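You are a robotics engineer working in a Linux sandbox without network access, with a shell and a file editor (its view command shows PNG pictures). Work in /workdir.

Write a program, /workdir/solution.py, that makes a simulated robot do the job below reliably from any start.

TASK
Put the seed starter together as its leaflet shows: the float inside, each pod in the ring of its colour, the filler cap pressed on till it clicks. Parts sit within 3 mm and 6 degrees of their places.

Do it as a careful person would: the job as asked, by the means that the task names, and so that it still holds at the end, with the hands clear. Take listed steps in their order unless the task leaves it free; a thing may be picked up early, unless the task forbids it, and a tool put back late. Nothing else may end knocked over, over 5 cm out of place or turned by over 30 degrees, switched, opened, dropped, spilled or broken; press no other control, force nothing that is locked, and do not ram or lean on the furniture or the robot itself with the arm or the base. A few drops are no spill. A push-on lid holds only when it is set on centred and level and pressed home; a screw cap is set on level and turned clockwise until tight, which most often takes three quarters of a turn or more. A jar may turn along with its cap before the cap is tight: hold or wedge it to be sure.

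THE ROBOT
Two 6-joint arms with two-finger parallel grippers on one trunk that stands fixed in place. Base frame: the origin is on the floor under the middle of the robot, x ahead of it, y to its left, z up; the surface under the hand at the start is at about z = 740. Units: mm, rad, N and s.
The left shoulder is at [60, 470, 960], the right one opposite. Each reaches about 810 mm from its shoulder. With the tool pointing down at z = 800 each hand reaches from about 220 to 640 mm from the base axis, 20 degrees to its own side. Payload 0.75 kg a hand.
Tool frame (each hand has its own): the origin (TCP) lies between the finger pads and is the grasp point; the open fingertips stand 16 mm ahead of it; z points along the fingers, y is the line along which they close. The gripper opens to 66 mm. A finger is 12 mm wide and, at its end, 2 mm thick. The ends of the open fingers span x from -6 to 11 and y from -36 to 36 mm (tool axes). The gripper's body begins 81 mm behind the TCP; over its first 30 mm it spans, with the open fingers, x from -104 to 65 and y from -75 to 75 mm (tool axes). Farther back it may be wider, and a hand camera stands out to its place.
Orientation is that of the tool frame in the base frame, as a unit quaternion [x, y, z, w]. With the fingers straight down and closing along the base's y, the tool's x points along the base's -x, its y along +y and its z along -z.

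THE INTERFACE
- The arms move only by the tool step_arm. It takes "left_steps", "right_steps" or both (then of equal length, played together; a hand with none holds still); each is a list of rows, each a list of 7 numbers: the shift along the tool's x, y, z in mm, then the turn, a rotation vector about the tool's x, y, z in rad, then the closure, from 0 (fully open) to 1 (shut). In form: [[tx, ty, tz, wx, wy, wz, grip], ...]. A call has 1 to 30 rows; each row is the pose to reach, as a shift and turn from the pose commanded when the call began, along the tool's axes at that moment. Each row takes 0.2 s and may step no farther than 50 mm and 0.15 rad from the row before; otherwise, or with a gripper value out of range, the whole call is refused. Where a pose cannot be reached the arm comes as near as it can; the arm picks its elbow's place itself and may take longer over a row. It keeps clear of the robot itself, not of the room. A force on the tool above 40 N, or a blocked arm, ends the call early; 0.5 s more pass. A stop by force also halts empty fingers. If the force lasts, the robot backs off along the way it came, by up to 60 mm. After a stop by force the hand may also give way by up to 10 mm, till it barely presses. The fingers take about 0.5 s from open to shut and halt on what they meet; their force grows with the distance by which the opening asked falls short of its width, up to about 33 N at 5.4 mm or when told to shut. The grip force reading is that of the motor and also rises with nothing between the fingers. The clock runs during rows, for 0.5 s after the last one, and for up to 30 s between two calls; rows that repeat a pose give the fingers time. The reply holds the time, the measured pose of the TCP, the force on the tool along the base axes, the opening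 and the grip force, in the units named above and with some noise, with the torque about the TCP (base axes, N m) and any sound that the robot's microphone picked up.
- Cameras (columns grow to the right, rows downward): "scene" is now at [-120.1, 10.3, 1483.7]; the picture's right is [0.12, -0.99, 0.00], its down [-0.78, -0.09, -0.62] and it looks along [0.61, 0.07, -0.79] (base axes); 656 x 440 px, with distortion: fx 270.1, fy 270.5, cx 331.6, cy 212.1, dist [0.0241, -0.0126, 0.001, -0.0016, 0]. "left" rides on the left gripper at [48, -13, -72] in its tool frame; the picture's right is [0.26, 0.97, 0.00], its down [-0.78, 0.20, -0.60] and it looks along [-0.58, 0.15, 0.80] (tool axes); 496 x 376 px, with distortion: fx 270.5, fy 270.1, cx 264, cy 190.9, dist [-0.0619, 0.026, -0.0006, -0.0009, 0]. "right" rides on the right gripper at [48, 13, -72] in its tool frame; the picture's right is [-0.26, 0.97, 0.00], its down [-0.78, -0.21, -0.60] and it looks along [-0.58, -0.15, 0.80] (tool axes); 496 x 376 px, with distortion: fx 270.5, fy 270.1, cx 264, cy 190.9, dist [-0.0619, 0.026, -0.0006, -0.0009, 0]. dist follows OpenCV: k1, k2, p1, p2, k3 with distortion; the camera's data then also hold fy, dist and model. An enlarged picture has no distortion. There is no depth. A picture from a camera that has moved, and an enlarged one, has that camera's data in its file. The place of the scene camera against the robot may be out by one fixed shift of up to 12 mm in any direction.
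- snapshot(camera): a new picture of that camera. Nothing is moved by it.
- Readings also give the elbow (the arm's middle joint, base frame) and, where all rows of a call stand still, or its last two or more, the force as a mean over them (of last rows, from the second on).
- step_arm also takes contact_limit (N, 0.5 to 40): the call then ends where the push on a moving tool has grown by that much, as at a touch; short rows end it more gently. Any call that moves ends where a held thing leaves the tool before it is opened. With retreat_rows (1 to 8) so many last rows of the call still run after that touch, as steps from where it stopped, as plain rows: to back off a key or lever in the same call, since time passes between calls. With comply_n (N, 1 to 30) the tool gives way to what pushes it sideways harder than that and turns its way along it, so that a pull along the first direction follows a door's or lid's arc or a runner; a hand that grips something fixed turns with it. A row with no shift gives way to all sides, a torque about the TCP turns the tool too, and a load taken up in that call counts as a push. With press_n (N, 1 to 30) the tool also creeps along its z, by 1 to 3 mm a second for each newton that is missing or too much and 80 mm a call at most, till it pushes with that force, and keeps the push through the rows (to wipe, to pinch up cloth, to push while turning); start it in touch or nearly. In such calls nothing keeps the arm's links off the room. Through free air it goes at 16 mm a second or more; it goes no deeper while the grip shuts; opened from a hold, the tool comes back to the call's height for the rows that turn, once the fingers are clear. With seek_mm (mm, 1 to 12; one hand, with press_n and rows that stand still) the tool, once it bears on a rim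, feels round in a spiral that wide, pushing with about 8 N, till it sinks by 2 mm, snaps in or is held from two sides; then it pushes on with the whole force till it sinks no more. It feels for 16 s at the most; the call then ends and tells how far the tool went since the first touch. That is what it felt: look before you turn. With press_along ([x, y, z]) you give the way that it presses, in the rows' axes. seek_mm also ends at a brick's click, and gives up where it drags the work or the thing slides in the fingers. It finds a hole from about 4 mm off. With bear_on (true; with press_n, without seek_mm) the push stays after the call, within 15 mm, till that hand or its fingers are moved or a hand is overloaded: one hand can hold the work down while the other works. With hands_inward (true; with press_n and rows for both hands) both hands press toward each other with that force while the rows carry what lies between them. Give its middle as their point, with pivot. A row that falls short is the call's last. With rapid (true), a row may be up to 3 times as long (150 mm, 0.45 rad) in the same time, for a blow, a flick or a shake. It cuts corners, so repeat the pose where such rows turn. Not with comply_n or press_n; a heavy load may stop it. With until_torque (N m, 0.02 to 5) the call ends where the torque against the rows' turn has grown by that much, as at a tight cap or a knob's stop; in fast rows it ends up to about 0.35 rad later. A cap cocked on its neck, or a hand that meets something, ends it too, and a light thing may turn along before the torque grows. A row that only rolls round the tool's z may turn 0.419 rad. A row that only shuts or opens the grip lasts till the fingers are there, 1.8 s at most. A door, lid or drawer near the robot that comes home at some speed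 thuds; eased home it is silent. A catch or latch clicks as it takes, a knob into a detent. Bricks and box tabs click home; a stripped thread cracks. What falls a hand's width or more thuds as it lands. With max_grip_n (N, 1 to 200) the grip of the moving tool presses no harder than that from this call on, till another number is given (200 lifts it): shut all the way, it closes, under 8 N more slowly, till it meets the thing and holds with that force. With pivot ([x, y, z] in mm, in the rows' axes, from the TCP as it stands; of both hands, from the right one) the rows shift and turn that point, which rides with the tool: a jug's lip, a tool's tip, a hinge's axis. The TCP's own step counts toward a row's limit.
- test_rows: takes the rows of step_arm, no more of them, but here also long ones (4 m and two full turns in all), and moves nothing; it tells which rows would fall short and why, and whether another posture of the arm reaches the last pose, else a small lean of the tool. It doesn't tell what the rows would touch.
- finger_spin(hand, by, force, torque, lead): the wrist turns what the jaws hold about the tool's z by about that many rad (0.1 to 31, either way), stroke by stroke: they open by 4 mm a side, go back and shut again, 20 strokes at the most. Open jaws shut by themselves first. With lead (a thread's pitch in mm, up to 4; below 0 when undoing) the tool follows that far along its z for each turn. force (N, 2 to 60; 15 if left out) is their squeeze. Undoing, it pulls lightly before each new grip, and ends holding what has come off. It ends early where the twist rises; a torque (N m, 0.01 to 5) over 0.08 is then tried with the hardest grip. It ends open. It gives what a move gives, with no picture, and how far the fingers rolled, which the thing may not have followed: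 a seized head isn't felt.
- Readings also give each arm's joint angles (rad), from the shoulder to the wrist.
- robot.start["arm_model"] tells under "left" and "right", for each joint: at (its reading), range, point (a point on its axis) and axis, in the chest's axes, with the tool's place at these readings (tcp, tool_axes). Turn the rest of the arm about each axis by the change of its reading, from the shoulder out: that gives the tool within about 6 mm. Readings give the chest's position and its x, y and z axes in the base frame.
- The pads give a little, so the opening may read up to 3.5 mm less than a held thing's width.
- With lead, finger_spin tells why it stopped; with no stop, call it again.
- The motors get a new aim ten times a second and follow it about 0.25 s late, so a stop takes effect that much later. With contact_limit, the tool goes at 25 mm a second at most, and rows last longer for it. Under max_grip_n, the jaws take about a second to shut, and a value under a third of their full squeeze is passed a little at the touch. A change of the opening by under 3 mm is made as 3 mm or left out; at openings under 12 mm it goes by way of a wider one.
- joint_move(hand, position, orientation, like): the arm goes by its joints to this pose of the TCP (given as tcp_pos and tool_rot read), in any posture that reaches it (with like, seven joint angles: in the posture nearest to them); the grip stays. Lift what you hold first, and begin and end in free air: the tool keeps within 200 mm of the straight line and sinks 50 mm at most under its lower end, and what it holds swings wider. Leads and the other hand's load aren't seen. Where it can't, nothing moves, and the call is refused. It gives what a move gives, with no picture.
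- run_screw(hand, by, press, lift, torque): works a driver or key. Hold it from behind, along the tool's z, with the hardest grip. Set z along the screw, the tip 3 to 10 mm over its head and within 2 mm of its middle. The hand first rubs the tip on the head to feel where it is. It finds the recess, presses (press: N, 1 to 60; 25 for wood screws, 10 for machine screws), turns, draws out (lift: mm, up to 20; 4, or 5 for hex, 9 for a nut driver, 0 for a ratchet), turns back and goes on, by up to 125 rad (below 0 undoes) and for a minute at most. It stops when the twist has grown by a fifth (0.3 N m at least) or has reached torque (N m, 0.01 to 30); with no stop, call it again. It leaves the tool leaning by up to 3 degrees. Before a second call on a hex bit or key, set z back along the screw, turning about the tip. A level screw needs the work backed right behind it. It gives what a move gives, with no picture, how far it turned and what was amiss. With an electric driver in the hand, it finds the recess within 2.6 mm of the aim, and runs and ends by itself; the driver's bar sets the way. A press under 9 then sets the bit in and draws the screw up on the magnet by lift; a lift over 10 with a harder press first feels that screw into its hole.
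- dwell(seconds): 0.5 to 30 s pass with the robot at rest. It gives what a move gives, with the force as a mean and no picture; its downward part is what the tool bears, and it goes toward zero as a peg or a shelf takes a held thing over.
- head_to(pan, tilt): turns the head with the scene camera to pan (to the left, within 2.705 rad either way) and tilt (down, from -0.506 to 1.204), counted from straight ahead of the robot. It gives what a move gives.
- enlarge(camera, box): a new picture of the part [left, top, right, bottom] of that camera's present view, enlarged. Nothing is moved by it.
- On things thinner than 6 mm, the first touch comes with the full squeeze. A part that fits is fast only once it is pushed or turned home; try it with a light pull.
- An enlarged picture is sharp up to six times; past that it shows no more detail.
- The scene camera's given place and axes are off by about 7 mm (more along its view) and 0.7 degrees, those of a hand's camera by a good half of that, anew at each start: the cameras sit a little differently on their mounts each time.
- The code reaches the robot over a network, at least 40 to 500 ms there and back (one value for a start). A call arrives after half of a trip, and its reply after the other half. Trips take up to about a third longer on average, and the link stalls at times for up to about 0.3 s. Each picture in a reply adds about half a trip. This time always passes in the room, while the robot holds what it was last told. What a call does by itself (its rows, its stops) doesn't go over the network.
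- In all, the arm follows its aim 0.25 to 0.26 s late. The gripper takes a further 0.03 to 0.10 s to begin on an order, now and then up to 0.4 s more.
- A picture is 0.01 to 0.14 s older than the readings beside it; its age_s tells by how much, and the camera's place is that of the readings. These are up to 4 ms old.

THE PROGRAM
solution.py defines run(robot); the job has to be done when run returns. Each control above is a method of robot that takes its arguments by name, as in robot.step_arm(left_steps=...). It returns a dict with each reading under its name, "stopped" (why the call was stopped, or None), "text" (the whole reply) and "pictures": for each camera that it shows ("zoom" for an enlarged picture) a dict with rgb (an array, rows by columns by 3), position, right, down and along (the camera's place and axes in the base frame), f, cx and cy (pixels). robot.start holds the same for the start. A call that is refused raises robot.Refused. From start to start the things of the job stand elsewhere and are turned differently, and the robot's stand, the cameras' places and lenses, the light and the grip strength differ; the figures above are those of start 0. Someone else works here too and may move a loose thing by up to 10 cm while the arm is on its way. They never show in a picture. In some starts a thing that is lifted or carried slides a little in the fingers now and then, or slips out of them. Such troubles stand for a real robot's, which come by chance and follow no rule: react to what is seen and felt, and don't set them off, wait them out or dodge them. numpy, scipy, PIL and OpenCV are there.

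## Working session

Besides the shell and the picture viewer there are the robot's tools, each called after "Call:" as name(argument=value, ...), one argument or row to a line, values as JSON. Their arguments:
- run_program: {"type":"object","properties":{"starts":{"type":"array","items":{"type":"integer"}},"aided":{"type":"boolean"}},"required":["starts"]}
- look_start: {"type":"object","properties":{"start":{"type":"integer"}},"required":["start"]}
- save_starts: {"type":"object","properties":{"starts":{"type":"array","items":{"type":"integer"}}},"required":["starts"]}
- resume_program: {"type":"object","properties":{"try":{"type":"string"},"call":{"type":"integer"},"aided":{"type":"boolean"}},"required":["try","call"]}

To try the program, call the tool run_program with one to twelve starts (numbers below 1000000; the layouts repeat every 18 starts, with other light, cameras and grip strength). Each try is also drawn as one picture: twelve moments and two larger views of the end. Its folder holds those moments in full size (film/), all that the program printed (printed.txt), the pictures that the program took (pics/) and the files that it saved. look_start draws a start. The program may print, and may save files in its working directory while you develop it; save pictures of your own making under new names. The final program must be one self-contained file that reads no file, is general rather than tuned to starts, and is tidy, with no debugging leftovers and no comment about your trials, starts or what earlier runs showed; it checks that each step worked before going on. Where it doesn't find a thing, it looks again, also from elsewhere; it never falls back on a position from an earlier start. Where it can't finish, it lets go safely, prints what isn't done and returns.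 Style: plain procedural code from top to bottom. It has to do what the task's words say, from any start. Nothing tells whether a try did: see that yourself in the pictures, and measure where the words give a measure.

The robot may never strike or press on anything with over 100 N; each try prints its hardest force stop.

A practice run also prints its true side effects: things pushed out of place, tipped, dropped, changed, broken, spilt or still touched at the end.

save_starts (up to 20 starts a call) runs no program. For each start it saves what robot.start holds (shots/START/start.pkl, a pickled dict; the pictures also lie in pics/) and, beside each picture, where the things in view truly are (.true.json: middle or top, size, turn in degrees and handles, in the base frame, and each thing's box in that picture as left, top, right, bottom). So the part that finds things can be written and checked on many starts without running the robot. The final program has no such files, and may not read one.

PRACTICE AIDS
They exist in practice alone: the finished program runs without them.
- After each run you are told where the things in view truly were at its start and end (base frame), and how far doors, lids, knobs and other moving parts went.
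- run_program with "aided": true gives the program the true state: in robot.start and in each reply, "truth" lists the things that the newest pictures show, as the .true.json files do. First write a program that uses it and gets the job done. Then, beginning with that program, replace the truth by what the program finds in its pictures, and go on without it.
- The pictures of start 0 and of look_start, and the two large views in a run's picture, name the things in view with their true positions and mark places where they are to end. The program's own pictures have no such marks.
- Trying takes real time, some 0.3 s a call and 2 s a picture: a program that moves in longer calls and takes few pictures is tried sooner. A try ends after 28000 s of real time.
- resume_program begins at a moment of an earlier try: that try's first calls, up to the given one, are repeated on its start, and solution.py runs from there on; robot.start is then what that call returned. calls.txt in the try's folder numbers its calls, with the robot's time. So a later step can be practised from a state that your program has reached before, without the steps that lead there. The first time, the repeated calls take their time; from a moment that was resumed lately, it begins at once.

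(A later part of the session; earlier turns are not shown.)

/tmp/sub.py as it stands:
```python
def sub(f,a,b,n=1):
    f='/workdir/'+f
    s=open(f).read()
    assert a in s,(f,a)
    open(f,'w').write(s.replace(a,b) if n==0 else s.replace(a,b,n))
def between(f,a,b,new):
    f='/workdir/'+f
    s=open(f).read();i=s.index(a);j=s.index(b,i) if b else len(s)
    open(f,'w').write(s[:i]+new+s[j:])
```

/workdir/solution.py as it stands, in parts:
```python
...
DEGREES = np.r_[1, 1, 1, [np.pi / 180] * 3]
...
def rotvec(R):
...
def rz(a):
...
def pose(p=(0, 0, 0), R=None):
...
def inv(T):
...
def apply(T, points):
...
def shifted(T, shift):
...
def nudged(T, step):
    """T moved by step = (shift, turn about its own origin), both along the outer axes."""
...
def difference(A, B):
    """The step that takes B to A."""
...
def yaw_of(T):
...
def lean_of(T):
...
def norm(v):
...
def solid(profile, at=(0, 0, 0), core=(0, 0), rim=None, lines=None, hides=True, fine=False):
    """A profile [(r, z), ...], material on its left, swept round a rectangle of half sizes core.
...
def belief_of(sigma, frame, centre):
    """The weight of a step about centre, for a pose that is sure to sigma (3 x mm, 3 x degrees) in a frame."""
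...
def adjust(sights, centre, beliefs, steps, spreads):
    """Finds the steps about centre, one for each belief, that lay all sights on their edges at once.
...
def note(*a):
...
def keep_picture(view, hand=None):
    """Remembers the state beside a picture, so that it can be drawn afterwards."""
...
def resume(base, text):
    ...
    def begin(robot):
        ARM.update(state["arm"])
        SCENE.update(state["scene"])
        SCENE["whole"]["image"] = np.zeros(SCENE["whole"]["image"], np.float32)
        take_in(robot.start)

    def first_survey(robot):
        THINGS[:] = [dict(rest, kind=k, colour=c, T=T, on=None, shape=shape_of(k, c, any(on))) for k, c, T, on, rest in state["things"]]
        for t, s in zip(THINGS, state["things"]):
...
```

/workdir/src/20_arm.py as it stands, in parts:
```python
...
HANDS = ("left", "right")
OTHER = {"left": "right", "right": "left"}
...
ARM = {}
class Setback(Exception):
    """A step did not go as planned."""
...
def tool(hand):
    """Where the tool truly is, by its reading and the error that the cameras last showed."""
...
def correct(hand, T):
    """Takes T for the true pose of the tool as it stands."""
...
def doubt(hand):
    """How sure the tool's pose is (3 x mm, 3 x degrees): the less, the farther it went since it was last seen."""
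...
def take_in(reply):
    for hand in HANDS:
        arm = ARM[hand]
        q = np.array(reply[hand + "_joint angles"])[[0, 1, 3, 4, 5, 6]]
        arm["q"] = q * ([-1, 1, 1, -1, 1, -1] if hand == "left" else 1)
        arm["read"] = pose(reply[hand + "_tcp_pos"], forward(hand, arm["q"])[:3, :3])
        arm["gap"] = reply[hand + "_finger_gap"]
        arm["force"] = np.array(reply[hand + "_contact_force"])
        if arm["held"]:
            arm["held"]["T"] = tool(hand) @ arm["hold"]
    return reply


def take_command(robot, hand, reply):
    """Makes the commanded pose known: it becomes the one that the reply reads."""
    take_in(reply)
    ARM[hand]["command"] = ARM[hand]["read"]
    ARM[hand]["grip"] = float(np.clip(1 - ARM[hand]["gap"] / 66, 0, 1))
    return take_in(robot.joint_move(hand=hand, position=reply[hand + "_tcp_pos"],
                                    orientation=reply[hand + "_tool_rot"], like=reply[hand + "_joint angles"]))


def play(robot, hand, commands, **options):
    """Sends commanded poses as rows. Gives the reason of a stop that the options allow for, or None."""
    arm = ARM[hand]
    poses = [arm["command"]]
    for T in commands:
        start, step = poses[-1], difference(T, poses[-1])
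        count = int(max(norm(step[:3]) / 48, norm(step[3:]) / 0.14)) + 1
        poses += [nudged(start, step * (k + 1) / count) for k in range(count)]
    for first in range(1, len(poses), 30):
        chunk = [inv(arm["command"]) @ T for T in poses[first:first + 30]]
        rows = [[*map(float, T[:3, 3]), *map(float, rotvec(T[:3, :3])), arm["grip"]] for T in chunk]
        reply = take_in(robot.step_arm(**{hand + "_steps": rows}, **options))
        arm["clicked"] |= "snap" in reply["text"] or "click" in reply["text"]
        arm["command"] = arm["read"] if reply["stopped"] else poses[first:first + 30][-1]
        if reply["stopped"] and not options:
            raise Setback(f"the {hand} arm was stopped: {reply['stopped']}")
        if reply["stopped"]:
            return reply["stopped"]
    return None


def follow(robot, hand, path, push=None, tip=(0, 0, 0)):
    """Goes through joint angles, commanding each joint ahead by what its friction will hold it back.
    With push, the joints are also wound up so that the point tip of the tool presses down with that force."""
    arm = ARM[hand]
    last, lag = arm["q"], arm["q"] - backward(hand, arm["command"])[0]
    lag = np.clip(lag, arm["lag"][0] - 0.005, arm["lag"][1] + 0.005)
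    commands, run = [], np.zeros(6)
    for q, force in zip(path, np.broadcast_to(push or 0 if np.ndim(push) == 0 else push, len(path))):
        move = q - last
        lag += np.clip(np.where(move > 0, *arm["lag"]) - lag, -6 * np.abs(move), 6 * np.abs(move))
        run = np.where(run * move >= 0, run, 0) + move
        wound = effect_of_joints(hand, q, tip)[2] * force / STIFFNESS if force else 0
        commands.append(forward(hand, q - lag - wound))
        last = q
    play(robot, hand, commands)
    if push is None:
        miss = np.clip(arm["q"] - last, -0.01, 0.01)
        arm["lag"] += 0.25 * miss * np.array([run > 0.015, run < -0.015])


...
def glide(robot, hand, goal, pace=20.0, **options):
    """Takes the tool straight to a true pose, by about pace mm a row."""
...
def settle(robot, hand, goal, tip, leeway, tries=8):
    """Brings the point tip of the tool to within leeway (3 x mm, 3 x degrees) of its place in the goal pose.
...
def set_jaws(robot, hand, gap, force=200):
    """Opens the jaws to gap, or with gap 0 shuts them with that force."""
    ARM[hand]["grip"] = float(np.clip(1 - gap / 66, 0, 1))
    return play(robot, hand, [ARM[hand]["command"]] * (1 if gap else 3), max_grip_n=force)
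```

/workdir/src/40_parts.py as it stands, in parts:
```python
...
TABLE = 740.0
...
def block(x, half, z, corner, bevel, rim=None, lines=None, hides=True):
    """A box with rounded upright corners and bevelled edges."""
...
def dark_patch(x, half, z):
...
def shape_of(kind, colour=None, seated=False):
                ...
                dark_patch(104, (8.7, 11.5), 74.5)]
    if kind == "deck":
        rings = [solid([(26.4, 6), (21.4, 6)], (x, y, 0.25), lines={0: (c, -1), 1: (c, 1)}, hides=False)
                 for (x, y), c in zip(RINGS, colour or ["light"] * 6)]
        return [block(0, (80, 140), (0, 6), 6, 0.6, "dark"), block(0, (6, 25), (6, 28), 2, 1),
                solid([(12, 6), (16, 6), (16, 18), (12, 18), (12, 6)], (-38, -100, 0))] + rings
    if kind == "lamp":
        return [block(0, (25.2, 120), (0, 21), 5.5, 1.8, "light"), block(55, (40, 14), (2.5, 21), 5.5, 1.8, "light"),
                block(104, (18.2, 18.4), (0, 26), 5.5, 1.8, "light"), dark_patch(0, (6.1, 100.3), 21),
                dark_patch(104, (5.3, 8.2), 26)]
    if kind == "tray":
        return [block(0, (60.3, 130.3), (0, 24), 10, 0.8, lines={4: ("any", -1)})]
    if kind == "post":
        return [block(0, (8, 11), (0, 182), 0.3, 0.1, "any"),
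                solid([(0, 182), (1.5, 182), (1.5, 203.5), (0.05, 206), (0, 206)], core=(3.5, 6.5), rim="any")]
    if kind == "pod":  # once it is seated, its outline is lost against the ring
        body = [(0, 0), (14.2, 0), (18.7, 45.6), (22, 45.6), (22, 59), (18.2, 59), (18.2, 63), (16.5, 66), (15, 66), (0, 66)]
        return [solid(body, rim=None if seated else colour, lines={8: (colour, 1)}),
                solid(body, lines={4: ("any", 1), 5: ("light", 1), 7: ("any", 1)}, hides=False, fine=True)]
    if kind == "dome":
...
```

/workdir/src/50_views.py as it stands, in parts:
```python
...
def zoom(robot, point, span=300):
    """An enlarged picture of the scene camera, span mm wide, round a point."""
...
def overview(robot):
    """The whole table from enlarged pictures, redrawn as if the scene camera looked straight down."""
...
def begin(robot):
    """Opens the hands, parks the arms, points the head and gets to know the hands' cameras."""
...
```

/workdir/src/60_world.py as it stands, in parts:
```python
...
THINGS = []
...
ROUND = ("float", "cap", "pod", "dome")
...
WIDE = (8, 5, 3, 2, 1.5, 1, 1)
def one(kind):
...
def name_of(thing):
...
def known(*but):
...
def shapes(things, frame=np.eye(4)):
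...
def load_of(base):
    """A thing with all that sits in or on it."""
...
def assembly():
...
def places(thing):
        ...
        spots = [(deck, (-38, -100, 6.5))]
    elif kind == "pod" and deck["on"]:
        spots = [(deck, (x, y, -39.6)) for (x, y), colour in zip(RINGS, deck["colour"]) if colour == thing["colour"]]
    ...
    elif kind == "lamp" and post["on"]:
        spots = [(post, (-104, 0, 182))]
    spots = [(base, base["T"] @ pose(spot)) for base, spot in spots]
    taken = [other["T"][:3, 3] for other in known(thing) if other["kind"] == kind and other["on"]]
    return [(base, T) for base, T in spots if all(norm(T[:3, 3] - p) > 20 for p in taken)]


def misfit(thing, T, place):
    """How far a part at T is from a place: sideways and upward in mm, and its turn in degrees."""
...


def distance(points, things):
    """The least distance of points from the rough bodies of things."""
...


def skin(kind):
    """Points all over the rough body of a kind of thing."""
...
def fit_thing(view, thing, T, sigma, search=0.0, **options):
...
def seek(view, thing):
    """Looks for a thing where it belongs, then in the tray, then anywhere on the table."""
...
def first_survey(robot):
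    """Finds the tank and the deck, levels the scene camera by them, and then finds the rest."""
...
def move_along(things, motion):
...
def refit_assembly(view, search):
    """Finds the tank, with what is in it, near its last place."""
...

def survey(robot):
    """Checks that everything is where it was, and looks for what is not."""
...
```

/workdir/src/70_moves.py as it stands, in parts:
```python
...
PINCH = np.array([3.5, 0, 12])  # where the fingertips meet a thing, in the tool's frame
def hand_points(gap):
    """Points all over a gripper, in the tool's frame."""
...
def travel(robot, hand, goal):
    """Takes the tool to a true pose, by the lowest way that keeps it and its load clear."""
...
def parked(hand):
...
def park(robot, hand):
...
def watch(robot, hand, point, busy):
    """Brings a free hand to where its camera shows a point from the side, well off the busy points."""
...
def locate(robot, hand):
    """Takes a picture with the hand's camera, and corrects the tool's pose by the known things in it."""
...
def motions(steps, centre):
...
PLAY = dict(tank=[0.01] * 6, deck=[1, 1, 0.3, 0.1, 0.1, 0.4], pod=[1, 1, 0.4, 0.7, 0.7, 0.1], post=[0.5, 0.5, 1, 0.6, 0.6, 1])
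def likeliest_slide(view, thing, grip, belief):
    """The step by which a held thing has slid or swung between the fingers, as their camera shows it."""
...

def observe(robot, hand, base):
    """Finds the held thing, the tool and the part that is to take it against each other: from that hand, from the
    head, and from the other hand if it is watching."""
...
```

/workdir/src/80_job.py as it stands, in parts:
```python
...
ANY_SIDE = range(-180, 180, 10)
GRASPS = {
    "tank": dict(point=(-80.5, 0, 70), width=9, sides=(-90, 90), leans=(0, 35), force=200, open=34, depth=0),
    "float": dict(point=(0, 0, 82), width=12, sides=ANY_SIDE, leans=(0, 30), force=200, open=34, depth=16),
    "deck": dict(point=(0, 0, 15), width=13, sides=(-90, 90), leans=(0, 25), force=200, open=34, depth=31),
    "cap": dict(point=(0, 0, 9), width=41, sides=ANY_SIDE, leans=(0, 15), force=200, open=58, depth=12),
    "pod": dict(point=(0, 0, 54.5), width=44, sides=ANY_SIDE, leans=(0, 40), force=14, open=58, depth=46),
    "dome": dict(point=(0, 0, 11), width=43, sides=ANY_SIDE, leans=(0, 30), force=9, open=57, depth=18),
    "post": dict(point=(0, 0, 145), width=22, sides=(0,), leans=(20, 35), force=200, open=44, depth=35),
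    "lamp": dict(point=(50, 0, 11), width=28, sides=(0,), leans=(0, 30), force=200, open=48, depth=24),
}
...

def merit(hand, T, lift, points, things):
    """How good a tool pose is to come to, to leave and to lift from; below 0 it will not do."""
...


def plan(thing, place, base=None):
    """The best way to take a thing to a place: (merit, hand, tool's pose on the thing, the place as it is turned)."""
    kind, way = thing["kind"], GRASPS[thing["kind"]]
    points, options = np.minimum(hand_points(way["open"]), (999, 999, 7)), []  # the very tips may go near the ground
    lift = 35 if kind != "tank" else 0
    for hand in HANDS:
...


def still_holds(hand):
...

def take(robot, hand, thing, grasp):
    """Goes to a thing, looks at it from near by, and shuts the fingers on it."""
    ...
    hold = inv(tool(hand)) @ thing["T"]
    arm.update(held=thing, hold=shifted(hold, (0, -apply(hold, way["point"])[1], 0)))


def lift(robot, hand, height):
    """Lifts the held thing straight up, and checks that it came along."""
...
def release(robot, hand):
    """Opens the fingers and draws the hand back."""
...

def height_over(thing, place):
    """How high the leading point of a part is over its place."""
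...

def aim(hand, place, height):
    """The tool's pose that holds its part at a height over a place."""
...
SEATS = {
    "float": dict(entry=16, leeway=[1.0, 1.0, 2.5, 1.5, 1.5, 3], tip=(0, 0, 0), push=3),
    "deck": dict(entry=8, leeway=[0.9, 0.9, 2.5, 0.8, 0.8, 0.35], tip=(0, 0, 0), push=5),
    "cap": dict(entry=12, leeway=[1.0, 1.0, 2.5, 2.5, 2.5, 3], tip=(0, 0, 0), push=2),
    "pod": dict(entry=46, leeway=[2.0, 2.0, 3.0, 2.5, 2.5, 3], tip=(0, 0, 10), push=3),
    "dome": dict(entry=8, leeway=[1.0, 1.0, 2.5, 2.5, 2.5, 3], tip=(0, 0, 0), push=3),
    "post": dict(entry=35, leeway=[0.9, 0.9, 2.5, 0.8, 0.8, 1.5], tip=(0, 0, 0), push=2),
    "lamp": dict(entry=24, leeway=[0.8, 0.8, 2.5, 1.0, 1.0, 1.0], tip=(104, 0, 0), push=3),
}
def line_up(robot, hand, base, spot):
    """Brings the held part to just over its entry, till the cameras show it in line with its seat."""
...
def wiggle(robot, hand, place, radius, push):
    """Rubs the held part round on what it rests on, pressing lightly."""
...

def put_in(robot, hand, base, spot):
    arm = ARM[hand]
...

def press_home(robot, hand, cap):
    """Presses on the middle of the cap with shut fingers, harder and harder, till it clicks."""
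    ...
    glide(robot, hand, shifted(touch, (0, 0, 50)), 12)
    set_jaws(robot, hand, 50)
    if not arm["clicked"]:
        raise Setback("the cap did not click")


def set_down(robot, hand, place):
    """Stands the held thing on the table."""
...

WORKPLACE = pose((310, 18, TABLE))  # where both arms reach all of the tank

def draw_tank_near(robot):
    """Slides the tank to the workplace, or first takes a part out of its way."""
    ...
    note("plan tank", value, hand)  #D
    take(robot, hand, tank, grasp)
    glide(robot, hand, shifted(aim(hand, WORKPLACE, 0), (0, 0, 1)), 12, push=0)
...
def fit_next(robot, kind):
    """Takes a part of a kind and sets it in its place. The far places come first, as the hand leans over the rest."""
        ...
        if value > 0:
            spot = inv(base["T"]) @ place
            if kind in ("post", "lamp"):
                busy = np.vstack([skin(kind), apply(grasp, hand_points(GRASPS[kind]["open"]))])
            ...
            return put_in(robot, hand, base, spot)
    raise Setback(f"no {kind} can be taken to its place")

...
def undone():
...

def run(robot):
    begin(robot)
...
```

```bash
cd /workdir; cp -r src /tmp/src_before_recover; cat > /tmp/e.py <<'EOF'
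exec(open('/tmp/sub.py').read())
# shapes
between('src/40_parts.py','        return [block(0, (8, 11), (0, 182)','    if kind == "pod"','''        tenon = [(0, 180), (1.55, 180), (1.55, 203), (0.05, 206), (0, 206)]
        return [block(0, (8, 11), (0, 180), 0.3, 0.1, "any", {3: ("any", 1)}),
                solid(tenon, core=(3.5, 6.5), rim="any", lines={2: ("any", 1), 3: ("any", 1)})]
''')
sub('src/40_parts.py','block(104, (18.2, 18.4), (0, 26), 5.5, 1.8, "light")','block(104, (17.3, 18.2), (0, 26), 5.5, 0.8, "light")')
sub('src/40_parts.py','dark_patch(104, (5.3, 8.2), 26)','dark_patch(104, (5.2, 8.2), 26)')
sub('src/60_world.py','(-104, 0, 182)','(-104, 0, 180)')
sub('src/60_world.py','if other["kind"] == kind and other["on"]]','if other["kind"] == kind]')
between('src/60_world.py','def misfit(','def distance(','')
# arm
between('src/20_arm.py','def take_command(','def play(','''def take_command(robot, hand):
    """Makes the commanded pose known, by commanding one just over the pose that is read."""
    arm = ARM[hand]
    arm["command"] = shifted(arm["read"], (0, 0, 10))
    take_in(robot.joint_move(hand=hand, position=arm["command"][:3, 3].tolist(), like=arm["angles"],
                             orientation=Rotation.from_matrix(arm["command"][:3, :3]).as_quat().tolist()))
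    arm["stopped"] = False


''')
sub('src/20_arm.py','''        q = np.array(reply[hand + "_joint angles"])[[0, 1, 3, 4, 5, 6]]
        arm["q"] = q * ([-1, 1, 1, -1, 1, -1] if hand == "left" else 1)
''','''        arm["angles"] = reply[hand + "_joint angles"]
        arm["q"] = np.delete(arm["angles"], 2) * ([-1, 1, 1, -1, 1, -1] if hand == "left" else 1)
''')
between('src/20_arm.py','def play(','def follow(','''def play(robot, hand, commands, **options):
    """Sends commanded poses as rows."""
    arm = ARM[hand]
    poses = [arm["command"]]
    for T in commands:
        start, step = poses[-1], difference(T, poses[-1])
        count = int(max(norm(step[:3]) / 48, norm(step[3:]) / 0.14)) + 1
        poses += [nudged(start, step * (k + 1) / count) for k in range(count)]
    for first in range(1, len(poses), 30):
        chunk = [inv(arm["command"]) @ T for T in poses[first:first + 30]]
        rows = [[*map(float, T[:3, 3]), *map(float, rotvec(T[:3, :3])), arm["grip"]] for T in chunk]
        reply = take_in(robot.step_arm(**{hand + "_steps": rows}, **options))
        arm["clicked"] |= "snap" in reply["text"] or "click" in reply["text"]
        arm["command"], arm["stopped"] = poses[first:first + 30][-1], bool(reply["stopped"])
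        if reply["stopped"]:
            raise Setback(f"the {hand} arm was stopped: {reply['stopped']}")


''')
sub('src/20_arm.py','    return play(robot, hand, [ARM[hand]["command"]]','    play(robot, hand, [ARM[hand]["command"]]')
sub('src/50_views.py','''    for hand in HANDS:
        take_command(robot, hand, robot.start)
    for hand, inward in zip(HANDS, (-1, 1)):
''','''    take_in(robot.start)
    for hand, inward in zip(HANDS, (-1, 1)):
        take_command(robot, hand)
''')
# survey
between('src/60_world.py','def survey(robot):',None,'''def seek_assembly(view):
    """Looks all over the table for the tank with what is in it."""
    parts, frame = assembly(), one("tank")["T"]
    group = shapes(parts, frame)
    whole = dict(one("tank"), shape=[dict(piece, frame=T @ piece["frame"]) for shape, T in group for piece in shape])
    for part in parts:
        part["T"] = None
    found = seek(view, whole)
    for part, (_, T) in zip(parts, group):
        part["T"] = whole["T"] @ T
    return found


def in_hands():
    return [ARM[hand]["held"] for hand in HANDS if ARM[hand]["held"]]


def survey(robot):
    """Checks that everything is where it was, and looks for what is not."""
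    view = overview(robot)
    if not refit_assembly(view, 15) and not seek_assembly(view):
        raise Setback("the tank is not seen")
    note("  seated", [(t["kind"], *[fit_thing(view, t, t["T"], [1, 1, 0.5, 0.5, 0.5, 1])[k] for k in ("share", "visible")]) for t in assembly()[1:]])  #D
    for thing in known(*assembly(), *in_hands()):
        found = fit_thing(view, thing, thing["T"], [2, 2, 0.5, 0.5, 0.5, 1])
        if found["good"]:
            thing["T"] = found["T"]
        elif found["visible"] > 14:
            note("lost", name_of(thing), found["share"])  #D
            thing["T"] = None
    for thing in THINGS:
        if thing["T"] is None:
            seek(view, thing)
''')
between('src/70_moves.py','def observe(',None,'''def observe(robot, hand, thing, base):
    """Finds a part, held or just let go, the tool and the part's base against each other: from that hand, from the
    head, and from the other hand if it is watching."""
    arm, helper = ARM[hand], OTHER[hand]
    held, parts, seat = arm["held"] is thing, assembly(), load_of(base)
    rest = [part for part in parts if not any(part is other for other in seat)]
    scene = zoom(robot, (thing["T"][:3, 3] + one("tank")["T"][:3, 3] + (0, 0, 110)) / 2, 420)
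    if not refit_assembly(scene, 10):
        raise Setback("the tank is not where it was")
    by_tool, by_slide, by_tank, by_play, by_helper = np.eye(5)
    eyes = [(locate(robot, hand), by_tool), (scene, 0)]
    if not parked(helper):
        eyes.append((locate(robot, helper), by_helper))
    centre, grip = thing["T"], tool(hand) @ pose(PINCH)
    beliefs = [belief_of(doubt(hand), grip, centre),
               belief_of([3, 1, 3, 2, 5, 2], grip, centre) if held else belief_of([2, 2, 2, 3, 3, 2], centre, centre),
               belief_of([0.5, 0.5, 0.2, 0.1, 0.1, 0.2], one("tank")["T"], centre),
               belief_of(PLAY[base["kind"]], base["T"], centre), belief_of(doubt(helper), tool(helper), centre)]
    sights = [(view, shapes(things, centre), shapes(known(*things)), moves - eye_moves)
              for things, moves in (([thing], held * by_tool + by_slide), (seat, by_tank + by_play), (rest, by_tank))
              for view, eye_moves in eyes]
    steps = np.outer(by_slide, likeliest_slide(eyes[0][0], thing, grip, beliefs[1]) if held else np.zeros(6))
    steps, sure, scores = adjust(sights, centre, beliefs, steps, WIDE)
    tool_motion, slide, motion, play_motion, helper_motion = motions(steps, centre)
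    thing["T"] = slide @ centre
    arm["hold"] = inv(tool(hand)) @ thing["T"]
    correct(hand, tool_motion @ tool(hand))
    if not parked(helper):
        correct(helper, helper_motion @ tool(helper))
        keep_picture(eyes[2][0], helper)  #D
    move_along(seat, play_motion)
    move_along(parts, motion)
    between = np.kron([held, 1, -1, -1, 0], np.eye(6))  #D
    note("observe", *(steps[:4] / DEGREES), [(round(s["share"], 2), s["count"]) for s in scores], "sd", np.sqrt(np.diag(between @ np.linalg.inv(sure) @ between.T)) / DEGREES)  #D
    keep_picture(eyes[0][0], hand), keep_picture(scene)  #D
    if max(score["share"] * (score["count"] > 8) for score in scores[:len(eyes)]) < 0.4:
        raise Setback(f"the {name_of(thing)} is not seen where it should be")
''')
sub('src/80_job.py','''open=44, depth=35)''','''open=44, depth=37)''')
sub('src/80_job.py','''open=48, depth=24)''','''open=48, depth=26)''')
sub('src/80_job.py','''"post": dict(entry=35''','''"post": dict(entry=37''')
sub('src/80_job.py','''"lamp": dict(entry=24''','''"lamp": dict(entry=26''')
sub('src/80_job.py','''    points, options = np.minimum(hand_points(way["open"]), (999, 999, 7)), []  # the very tips may go near the ground
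''','''    points, options = open_hand(kind), []
''')
sub('src/80_job.py','def merit(','''def open_hand(kind):
    """Points of the hand as it opens for a part, but for the very tips, which may go near the ground."""
    return np.minimum(hand_points(GRASPS[kind]["open"]), (np.inf, np.inf, 7))


def merit(''')
sub('src/80_job.py','def plan(thing, place, base=None):','def plan(thing, place):')
sub('src/80_job.py','''    arm.update(held=thing, hold=''','''    arm.update(held=thing, origin=thing["T"], tries=0, hold=''')
between('src/80_job.py','def height_over(','def aim(','''def misfit(thing, place):
    """How far the leading point of a part is from its place: sideways and upward in mm, and turned in degrees."""
    tip, relative = pose(SEATS[thing["kind"]]["tip"]), inv(place) @ thing["T"]
    step = difference(relative @ tip, tip)
    return norm(step[:2]), step[2], np.degrees(lean_of(relative) if thing["kind"] in ROUND else norm(step[3:]))


def height_over(thing, place):
    return misfit(thing, place)[1]


''')
sub('src/80_job.py','        observe(robot, hand, base)\n        miss','        observe(robot, hand, arm["held"], base)\n        miss')
between('src/80_job.py','def put_in(','def press_home(','''def best_turn(hand, place):
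    """A place for the held part, turned so that the hand has the most room there: (merit, place)."""
    thing = ARM[hand]["held"]
    kind, points = thing["kind"], open_hand(thing["kind"])
    turned = [place @ pose(R=rz(turn)) for turn in np.radians(ANY_SIDE if kind in ROUND else [0])]
    merits = [merit(hand, aim(hand, T, 0), GRASPS[kind]["depth"] + 25, points, known(thing)) for T in turned]
    return max(zip(merits, turned), key=lambda option: option[0] - 0.2 * norm(difference(option[1], place)[3:]))


def come_over(robot, hand, base, spot):
    """Carries the held part over its seat, and sees how it lies in the hand. Gives the spot, turned to suit that."""
    arm = ARM[hand]
    thing, kind = arm["held"], arm["held"]["kind"]
    height = GRASPS[kind]["depth"] + 25
    if kind in ("post", "lamp"):
        place = base["T"] @ spot
        busy = np.vstack([skin(kind), apply(inv(arm["hold"]), open_hand(kind))])
        busy = np.vstack([apply(place, busy) + (0, 0, rise) for rise in (0, 30, 60)])
        watch(robot, OTHER[hand], apply(place, np.add(SEATS[kind]["tip"], (0, 0, SEATS[kind]["entry"]))), busy)
    travel(robot, hand, aim(hand, base["T"] @ spot, height))
    observe(robot, hand, thing, base)
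    if merit(hand, aim(hand, base["T"] @ spot, 0), height, open_hand(kind), known(thing)) < -2:
        value, place = best_turn(hand, base["T"] @ spot)
        note("turned anew", value)  #D
        if value < -2 and kind != "post":
            arm["tries"] = np.inf
            raise Setback(f"the {name_of(thing)} lies badly in the hand")
        spot = inv(base["T"]) @ place
        travel(robot, hand, aim(hand, place, height))
        observe(robot, hand, thing, base)
    return spot


def enter(robot, hand, base, spot):
    """Lowers the held part through the mouth of its seat, rubbing it round where it catches."""
    thing = ARM[hand]["held"]
    entry, depth = SEATS[thing["kind"]]["entry"], GRASPS[thing["kind"]]["depth"]
    if depth > entry + 5:
        glide(robot, hand, aim(hand, base["T"] @ spot, depth + 4), 10)
    for attempt in range(5):
        line_up(robot, hand, base, spot)
        glide(robot, hand, aim(hand, base["T"] @ spot, max(entry - 9, 0)), 4, push=0)
        note("enter", misfit(thing, base["T"] @ spot), ARM[hand]["force"])  #D
        if height_over(thing, base["T"] @ spot) > max(entry - 5, 4):
            wiggle(robot, hand, base["T"] @ spot, 2.5, 4)
            note("wiggled", misfit(thing, base["T"] @ spot), ARM[hand]["force"])  #D
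        if not parked(OTHER[hand]):
            observe(robot, hand, thing, base)
            note("entered", misfit(thing, base["T"] @ spot))  #D
        if height_over(thing, base["T"] @ spot) < entry - 4:
            return
    raise Setback(f"the {name_of(thing)} does not go in")


def lower_home(robot, hand, base, spot):
    """Lowers the held part to the bottom of its seat, till the cameras show it there."""
    arm = ARM[hand]
    thing, seat = arm["held"], SEATS[arm["held"]["kind"]]
    glide(robot, hand, aim(hand, base["T"] @ spot, 0), 7, push=seat["push"], tip=apply(arm["hold"], seat["tip"]))
    for attempt in range(3):
        note("down", misfit(thing, base["T"] @ spot), arm["force"])  #D
        observe(robot, hand, thing, base)
        aside, height, turn = misfit(thing, base["T"] @ spot)
        note("seen", aside, height, turn)  #D
        if aside < 3.5 and height < (9 if thing["kind"] == "cap" else 2.5):
            break
        if attempt == 2 and (aside > 4 or height > 6):
            raise Setback(f"the {name_of(thing)} does not go home")
        wiggle(robot, hand, base["T"] @ spot, 2, seat["push"] + 2)
    follow(robot, hand, [arm["q"]] * 2, 0)


def put_in(robot, hand):
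    """Sets the held part in its place, lets go, and checks that it sits there."""
    arm = ARM[hand]
    thing, (base, spot) = arm["held"], arm["goal"]
    arm["tries"] += 1
    spot = come_over(robot, hand, base, spot)
    arm["clicked"] = False
    enter(robot, hand, base, spot)
    thing["shape"] = shape_of(thing["kind"], thing["colour"], seated=True)
    lower_home(robot, hand, base, spot)
    release(robot, hand)
    observe(robot, hand, thing, base)
    if thing["kind"] == "cap" and not arm["clicked"] and misfit(thing, base["T"] @ spot)[0] < 3:
        press_home(robot, hand, thing)
        observe(robot, hand, thing, base)
    aside, height, turn = misfit(thing, base["T"] @ spot)
    step = difference(inv(base["T"] @ spot) @ thing["T"], pose())
    note("left", aside, height, turn, step / DEGREES)  #D
    if not arm["clicked"] if thing["kind"] == "cap" else aside > 3 or height > 2.8 or turn > 5.5:
        raise Setback(f"the {name_of(thing)} does not sit right")
    thing["on"] = base
    if thing["kind"] != "lamp":
        thing["T"] = base["T"] @ spot @ nudged(pose(), step * (1, 1, 0, 0, 0, 1))


''')
sub('src/80_job.py','''    set_jaws(robot, hand, 50)
    if not arm["clicked"]:
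        raise Setback("the cap did not click")
''','''    set_jaws(robot, hand, 50)
    cap["T"] = shifted(cap["T"], (0, 0, -4 * arm["clicked"]))
''')
between('src/80_job.py','def set_down(','WORKPLACE =','''def free_spots(thing, near, keep_out=None):
    """Upright poses for a thing on the table, with room all round and off the given points; the nearest first."""
    body = skin(thing["kind"])
    spots = [pose((x, y, TABLE), rz(yaw_of(near))) for x in range(280, 660, 20) for y in range(-460, 480, 20)]
    for spot in sorted(spots, key=lambda T: norm(T[:3, 3] - near[:3, 3])):
        if distance(apply(spot, body), known(thing)) > 28 and apply(spot, body)[:, 0].min() > 220 \\
                and (keep_out is None or distance(keep_out, [dict(thing, T=spot)]) > 45):
            yield spot


def set_down(robot, hand, place):
    """Stands the held thing on the table."""
    travel(robot, hand, aim(hand, place, 30))
    locate(robot, hand)
    glide(robot, hand, aim(hand, place, 6), 10)
    settle(robot, hand, aim(hand, place, 6), PINCH, [3, 3, 2, 2, 2, 9], 3)
    glide(robot, hand, aim(hand, place, -1), 5, push=0)
    release(robot, hand)


def put_back(robot, hand):
    """Stands the held part on the table near where it was taken from."""
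    thing = ARM[hand]["held"]
    thing["shape"] = shape_of(thing["kind"], thing["colour"])
    for spot in free_spots(thing, ARM[hand]["origin"]):
        value, place = best_turn(hand, spot)
        if value > 0:
            return set_down(robot, hand, place)
    raise Setback(f"there is no room to put the {name_of(thing)} back")


def set_aside(robot, thing, keep_out):
    """Stands a thing on a free spot of the table, off the given points."""
    for spot in free_spots(thing, thing["T"], keep_out):
        value, hand, grasp, place = plan(thing, spot)
        if value > 0:
            take(robot, hand, thing, grasp, None)
            lift(robot, hand, 30)
            return set_down(robot, hand, place)
    raise Setback(f"there is no room to set the {name_of(thing)} aside")


''')
sub('src/80_job.py','def take(robot, hand, thing, grasp):','def take(robot, hand, thing, grasp, goal):')
sub('src/80_job.py','arm.update(held=thing, origin=thing["T"], tries=0, hold=','arm.update(held=thing, goal=goal, origin=thing["T"], tries=0,\n               hold=')
sub('src/80_job.py','take(robot, hand, tank, grasp)','take(robot, hand, tank, grasp, None)')
between('src/80_job.py','''            spot = inv(base["T"]) @ place
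            if kind in''','''    raise Setback(f"no {kind} can''','''            take(robot, hand, thing, grasp, (base, inv(base["T"]) @ place))
            lift(robot, hand, 35)
            return put_in(robot, hand)
''')
between('src/80_job.py','def run(robot):',None,'''def next_step(robot):
    for hand in HANDS:
        arm = ARM[hand]
        if arm["held"]:
            again = arm["goal"] and (arm["tries"] < 2 or arm["held"]["kind"] == "post")
            return put_in(robot, hand) if again else put_back(robot, hand)
    if not one("deck")["on"] and norm(one("tank")["T"][:2, 3] - WORKPLACE[:2, 3]) > 30:
        return draw_tank_near(robot)
    fit_next(robot, undone()[0]["kind"])


def recover(robot, hand):
    """Frees a hand after a setback. A part that it still holds stays in it."""
    arm = ARM[hand]
    thing = arm["held"]
    if arm["stopped"]:
        take_command(robot, hand)
    if thing and not still_holds(hand):
        thing.update(T=None, shape=shape_of(thing["kind"], thing["colour"]))
        arm["held"] = None
    if arm["held"] and thing["kind"] != "tank":
        if not parked(hand):
            lift(robot, hand, GRASPS[thing["kind"]]["depth"] + 10)
    elif arm["grip"] == 1:
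        set_jaws(robot, hand, min(arm["gap"] + 16, 66))
        arm["held"] = None


def run(robot):
    begin(robot)
    first_survey(robot)
    setbacks, fresh = 0, True
    while setbacks < 20:
        try:
            if not fresh:
                for hand in HANDS:
                    recover(robot, hand)
                for hand in HANDS:
                    park(robot, hand)
                survey(robot)
            fresh = False
            if not undone():
                break
            note("=====", undone()[0]["kind"])  #D
            next_step(robot)
        except (Setback, robot.Refused) as trouble:
            setbacks += 1
            note("SETBACK", trouble)  #D
            print(f"Setback: {trouble}")
    print("Not done: " + ", ".join(name_of(thing) for thing in undone()) if undone() else "Done.")
''')
EOF
python3 /tmp/e.py && sed -i 's/while setbacks < 20:/while setbacks < 6:/' src/80_job.py && dev/build.sh && python3 -m pyflakes solution.py 2>/dev/null | head; grep -n "misfit\|take_command" solution.py | cut -c1-120
```

```text
175:def take_command(robot, hand):
815:        take_command(robot, hand)
1395:def misfit(thing, place):
1403:    return misfit(thing, place)[1]
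1494:        note("enter", misfit(thing, base["T"] @ spot), ARM[hand]["force"])  #D
1497:            note("wiggled", misfit(thing, base["T"] @ spot), ARM[hand]["force"])  #D
1500:            note("entered", misfit(thing, base["T"] @ spot))  #D
1512:        note("down", misfit(thing, base["T"] @ spot), arm["force"])  #D
1514:        aside, height, turn = misfit(thing, base["T"] @ spot)
1536:    if thing["kind"] == "cap" and not arm["clicked"] and misfit(thing, base["T"] @ spot)[0] < 3:
1539:    aside, height, turn = misfit(thing, base["T"] @ spot)
1665:        take_command(robot, hand)
```

Call:
run_program(
  starts=[21,22],
)

```text
start 21: the program ran to its end; ended at 977 s after 786 calls; force stops 0; side effects: none; picture: runs/019_start21/film.png
truly, at the start (base frame, mm): seed starter tank middle [538.0, 21.0, 782.0], turned -100.0 degrees; level float middle [516.0, -430.0, 790.0], turned -67.0 degrees; grow deck middle [406.0, 370.0, 754.0], turned -73.0 degrees; red seed pod middle [677.0, -267.0, 785.0], turned -91.0 degrees; pod dome middle [337.0, -78.0, 755.0], turned -71.0 degrees; blue seed pod middle [608.0, -333.0, 785.0], turned -91.0 degrees; pod dome middle [360.0, -181.0, 755.0], turned -64.0 degrees; yellow seed pod middle [678.0, -199.0, 785.0], turned -91.0 degrees; pod dome middle [388.0, -302.0, 755.0], turned -75.0 degrees; yellow seed pod middle [609.0, -265.0, 785.0], turned -91.0 degrees; pod dome middle [483.0, -197.0, 755.0], turned -92.0 degrees; red seed pod middle [610.0, -197.0, 785.0], turned -91.0 degrees; pod dome middle [484.0, -269.0, 755.0], turned -86.0 degrees; blue seed pod middle [676.0, -335.0, 785.0], turned -91.0 degrees; pod dome middle [515.0, -335.0, 755.0], turned -72.0 degrees; lamp post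 middle [661.0, -398.0, 847.0], turned -91.0 degrees
truly, at the end (base frame, mm): seed starter tank middle [339.0, 14.0, 782.0], turned -89.0 degrees; level float middle [362.0, -86.0, 798.0], turned -26.0 degrees; grow deck middle [320.0, 15.0, 831.0], turned -89.0 degrees; red seed pod middle [278.0, 51.0, 816.0], turned -48.0 degrees; pod dome middle [361.0, 119.0, 851.0], turned -131.0 degrees; blue seed pod middle [362.0, 52.0, 816.0], turned 11.0 degrees; pod dome middle [362.0, 53.0, 852.0], turned -112.0 degrees; yellow seed pod middle [362.0, -14.0, 815.0], turned 13.0 degrees; pod dome middle [276.0, 117.0, 851.0], turned 22.0 degrees; yellow seed pod middle [276.0, 117.0, 815.0], turned -52.0 degrees; pod dome middle [278.0, -14.0, 852.0], turned -12.0 degrees; red seed pod middle [361.0, 119.0, 815.0], turned -23.0 degrees; pod dome middle [278.0, 51.0, 852.0], turned 5.0 degrees; blue seed pod middle [278.0, -15.0, 816.0], turned -38.0 degrees; pod dome middle [362.0, -14.0, 851.0], turned 9.0 degrees; lamp post middle [422.0, 16.0, 883.0], turned -89.0 degrees
Setback: the cap does not sit right
Setback: the cap does not sit right
Done.

start 22: the program ran to its end; ended at 662 s after 590 calls; force stops 0; side effects: ss dome2 is still touched; picture: runs/019_start22/film.png
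truly, at the start (base frame, mm): seed starter tank middle [497.0, 13.0, 782.0], turned -87.0 degrees; level float middle [532.0, -433.0, 790.0], turned -97.0 degrees; grow deck middle [466.0, 345.0, 754.0], turned -78.0 degrees; red seed pod middle [667.0, -302.0, 785.0], turned -92.0 degrees; pod dome middle [391.0, -197.0, 755.0], turned -81.0 degrees; blue seed pod middle [597.0, -368.0, 785.0], turned -92.0 degrees; pod dome middle [456.0, -213.0, 755.0], turned -89.0 degrees; yellow seed pod middle [669.0, -234.0, 785.0], turned -92.0 degrees; pod dome middle [414.0, -329.0, 755.0], turned -62.0 degrees; yellow seed pod middle [599.0, -300.0, 785.0], turned -92.0 degrees; pod dome middle [520.0, -184.0, 755.0], turned -95.0 degrees; red seed pod middle [601.0, -232.0, 785.0], turned -92.0 degrees; pod dome middle [519.0, -252.0, 755.0], turned -100.0 degrees; blue seed pod middle [665.0, -370.0, 785.0], turned -92.0 degrees; pod dome middle [515.0, -353.0, 755.0], turned -82.0 degrees; lamp post middle [649.0, -434.0, 847.0], turned -92.0 degrees
truly, at the end (base frame, mm): seed starter tank middle [365.0, 79.0, 782.0], turned -95.0 degrees; level float middle [377.0, -24.0, 798.0], turned -60.0 degrees; grow deck middle [345.0, 81.0, 831.0], turned -95.0 degrees; red seed pod middle [305.0, 122.0, 816.0], turned -59.0 degrees; pod dome middle [391.0, -197.0, 755.0], turned -81.0 degrees; blue seed pod middle [390.0, 115.0, 816.0], turned 27.0 degrees; pod dome middle [456.0, -213.0, 755.0], turned -89.0 degrees; yellow seed pod middle [384.0, 48.0, 816.0], turned -14.0 degrees; pod dome middle [472.0, -470.0, 1043.0], turned -28.0 degrees; yellow seed pod middle [312.0, 187.0, 816.0], turned -20.0 degrees; pod dome middle [520.0, -184.0, 755.0], turned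 -95.0 degrees; red seed pod middle [395.0, 180.0, 816.0], turned -114.0 degrees; pod dome middle [519.0, -252.0, 755.0], turned -100.0 degrees; blue seed pod middle [301.0, 55.0, 816.0], turned -36.0 degrees; pod dome middle [515.0, -353.0, 755.0], turned -82.0 degrees; lamp post middle [649.0, -434.0, 847.0], turned -92.0 degrees
Setback: the tank is not where it was
Setback: the dome does not go in
Setback: the dome does not go in
Setback: there is no room to put the dome back
Setback: there is no room to put the dome back
Setback: there is no room to put the dome back
Not done: dome, dome, dome, dome, dome, dome, post, lamp
```

View /workdir/runs/019_start21/film.png

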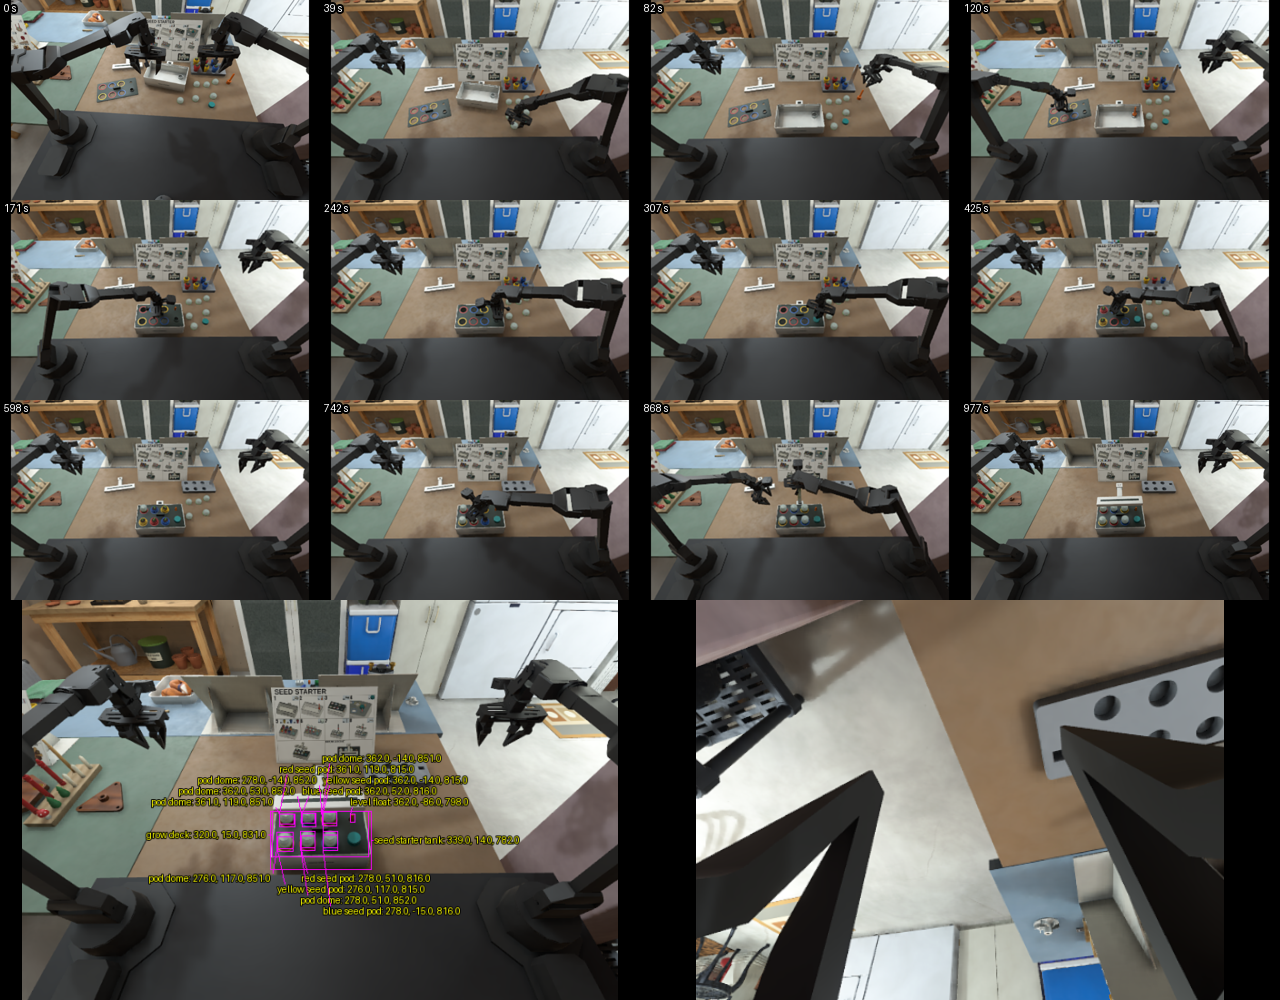

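```bash
cd /workdir; grep -E "=====|SETBACK|left |!!|seen|press|wiggled|real|lost|turned|shut" runs/019_start21/notes.txt | grep -v "travel\|mount" | cut -c1-170
```

```text
[20 14s] ===== float
[27 32s] shut dome 41.50 8.10
[41 47s] ===== float
[50 62s] shut tank 9.90 21.90
[60 74s] ===== float
[69 90s] shut float 10.70 21.60
[80 102s] seen 2.03 -0.10 0.41
[85 107s] left 1.74 -0.08 0.50 [-1.5 -1.0 -0.1 -0.3 0.4 -0.0]
[92 112s] ===== deck
[92 112s] plan deck [398.2 369.8 740.5] 8.82 left 10.00
[102 126s] shut deck 13.70 22.40
[131 154s] seen 1.90 2.67 0.38
[134 160s] seen 1.50 2.87 0.36
[137 165s] seen 1.39 2.97 0.35
[143 175s] left 0.72 2.22 0.68 [-0.6 -0.5 2.2 0.6 -0.1 0.4]
[150 180s] ===== cap
[157 192s] shut cap 38.50 21.80
[176 217s] wiggled (2.95 4.05 0.75) [-3.6 -5.4 0.0]
[179 218s] seen 2.90 1.91 2.91
[184 223s] left 3.66 0.31 3.35 [0.8 3.6 0.3 3.3 0.5 -0.3]
[184 223s] SETBACK the cap does not sit right
[191 228s] ===== cap
[198 241s] shut cap 39.30 22.20
[207 257s] wiggled (1.37 4.44 0.75) [-4.1 -5.6 0.0]
[210 258s] seen 2.80 1.53 1.43
[215 263s] left 3.33 0.34 2.19 [-3.3 -0.4 0.3 0.3 2.2 -2.4]
[215 263s] SETBACK the cap does not sit right
[222 268s] ===== cap
[229 281s] shut cap 39.00 22.30
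[243 292s] seen 0.62 6.18 16.89
[252 306s] press 8 [1.8 -0.8 3.8 0.3 -0.5 0.0] [-3.6 -6.6 18.7] False
[253 307s] press 12 [1.9 -0.9 3.7 0.2 -0.6 0.1] [-2.6 -4.4 23.3] False
[254 308s] !! step_arm None (heard: snap)
[254 308s] press 16 [1.1 -3.6 -2.6 -0.8 -0.7 0.5] [-0.6 -0.6 22.5] True
[258 311s] left 4.74 0.44 17.58 [-4.7 -0.7 0.4 -1.1 17.6 -3.3]
[265 316s] ===== pod
[274 330s] shut red pod 43.00 12.80
[287 345s] seen 0.21 -0.81 0.32
[292 351s] left 0.24 -0.68 0.17 [-0.3 0.1 -0.7 0.1 0.1 0.2]
[299 357s] ===== pod
[307 371s] shut yellow pod 42.40 12.00
[318 385s] seen 0.56 -0.36 0.25
[323 390s] left 0.92 -0.60 0.23 [-0.2 -0.9 -0.6 -0.2 0.1 -1.2]
[330 396s] ===== pod
[337 409s] shut blue pod 42.90 13.10
[349 425s] seen 0.46 -0.47 0.44
[354 430s] left 0.85 -0.48 0.20 [-0.8 0.1 -0.5 0.2 -0.0 0.1]
[361 436s] ===== pod
[368 448s] shut red pod 42.90 12.90
[379 462s] seen 0.77 -0.41 0.06
[384 469s] left 1.03 -0.66 0.31 [1.0 -0.2 -0.7 0.3 -0.1 -0.9]
[391 474s] ===== pod
[398 487s] shut yellow pod 42.80 13.20
[410 502s] seen 0.46 -0.37 0.43
[415 508s] left 1.01 -0.40 0.31 [-0.7 -0.8 -0.4 -0.3 -0.0 -0.2]
[422 515s] ===== pod
[430 529s] shut blue pod 42.80 11.80
[441 543s] seen 1.10 1.26 0.90
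[446 548s] left 0.91 -0.57 0.95 [-0.3 1.0 -0.6 0.8 0.5 -0.4]
[453 554s] ===== dome
[460 570s] shut dome 41.50 8.20
[473 586s] seen 0.46 -0.13 0.42
[478 592s] left 1.66 -0.93 1.77 [0.6 -1.5 -0.9 1.8 -0.0 0.1]
[485 598s] ===== dome
[494 615s] shut dome 42.30 7.50
[504 633s] wiggled (4.12 0.95 1.12) [-3.4 -9.2 6.0]
[507 634s] seen 3.36 4.40 5.95
[510 640s] seen 4.41 4.30 4.44
[513 645s] seen 2.21 5.28 1.51
[519 654s] left 2.25 1.35 2.66 [-1.2 1.9 1.3 -2.4 -1.2 -0.5]
[526 660s] ===== dome
[534 676s] shut dome 42.10 7.10
[546 691s] seen 0.29 -0.46 0.27
[551 697s] left 1.26 -1.31 1.63 [-0.8 -1.0 -1.3 1.5 0.6 0.3]
[558 702s] ===== dome
[566 718s] shut dome 41.10 8.90
[582 736s] seen 2.13 -0.28 1.19
[587 742s] left 1.69 -0.46 1.49 [-0.9 1.4 -0.5 0.4 -1.4 -0.2]
[594 747s] ===== dome
[602 763s] shut dome 42.10 8.30
[615 778s] seen 0.32 -0.60 0.92
[620 783s] left 1.69 -1.21 3.21 [0.6 1.6 -1.2 3.2 0.5 -0.0]
[627 789s] ===== dome
[635 804s] shut dome 42.40 7.90
[647 819s] seen 1.43 -0.32 0.82
[652 824s] left 0.66 -2.09 1.32 [-0.2 0.6 -2.1 -1.1 -0.7 0.1]
[659 830s] ===== post
[670 845s] shut post 21.10 22.30
[698 875s] seen 1.65 1.59 0.73
[704 881s] left 0.97 1.47 0.24 [-0.7 0.7 1.5 0.2 -0.0 -0.2]
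[712 893s] ===== lamp
[712 893s] plan lamp [627.7 346.4 738.2] 6.04 left 30.00
[719 904s] shut lamp 27.40 22.40
[772 958s] seen 0.68 -2.26 0.65
[778 965s] left 0.13 -1.91 1.41 [-0.1 1.4 -4.0 -0.3 -1.2 -0.8]
[786 975s] real 1233.72 cpu 151.34
```

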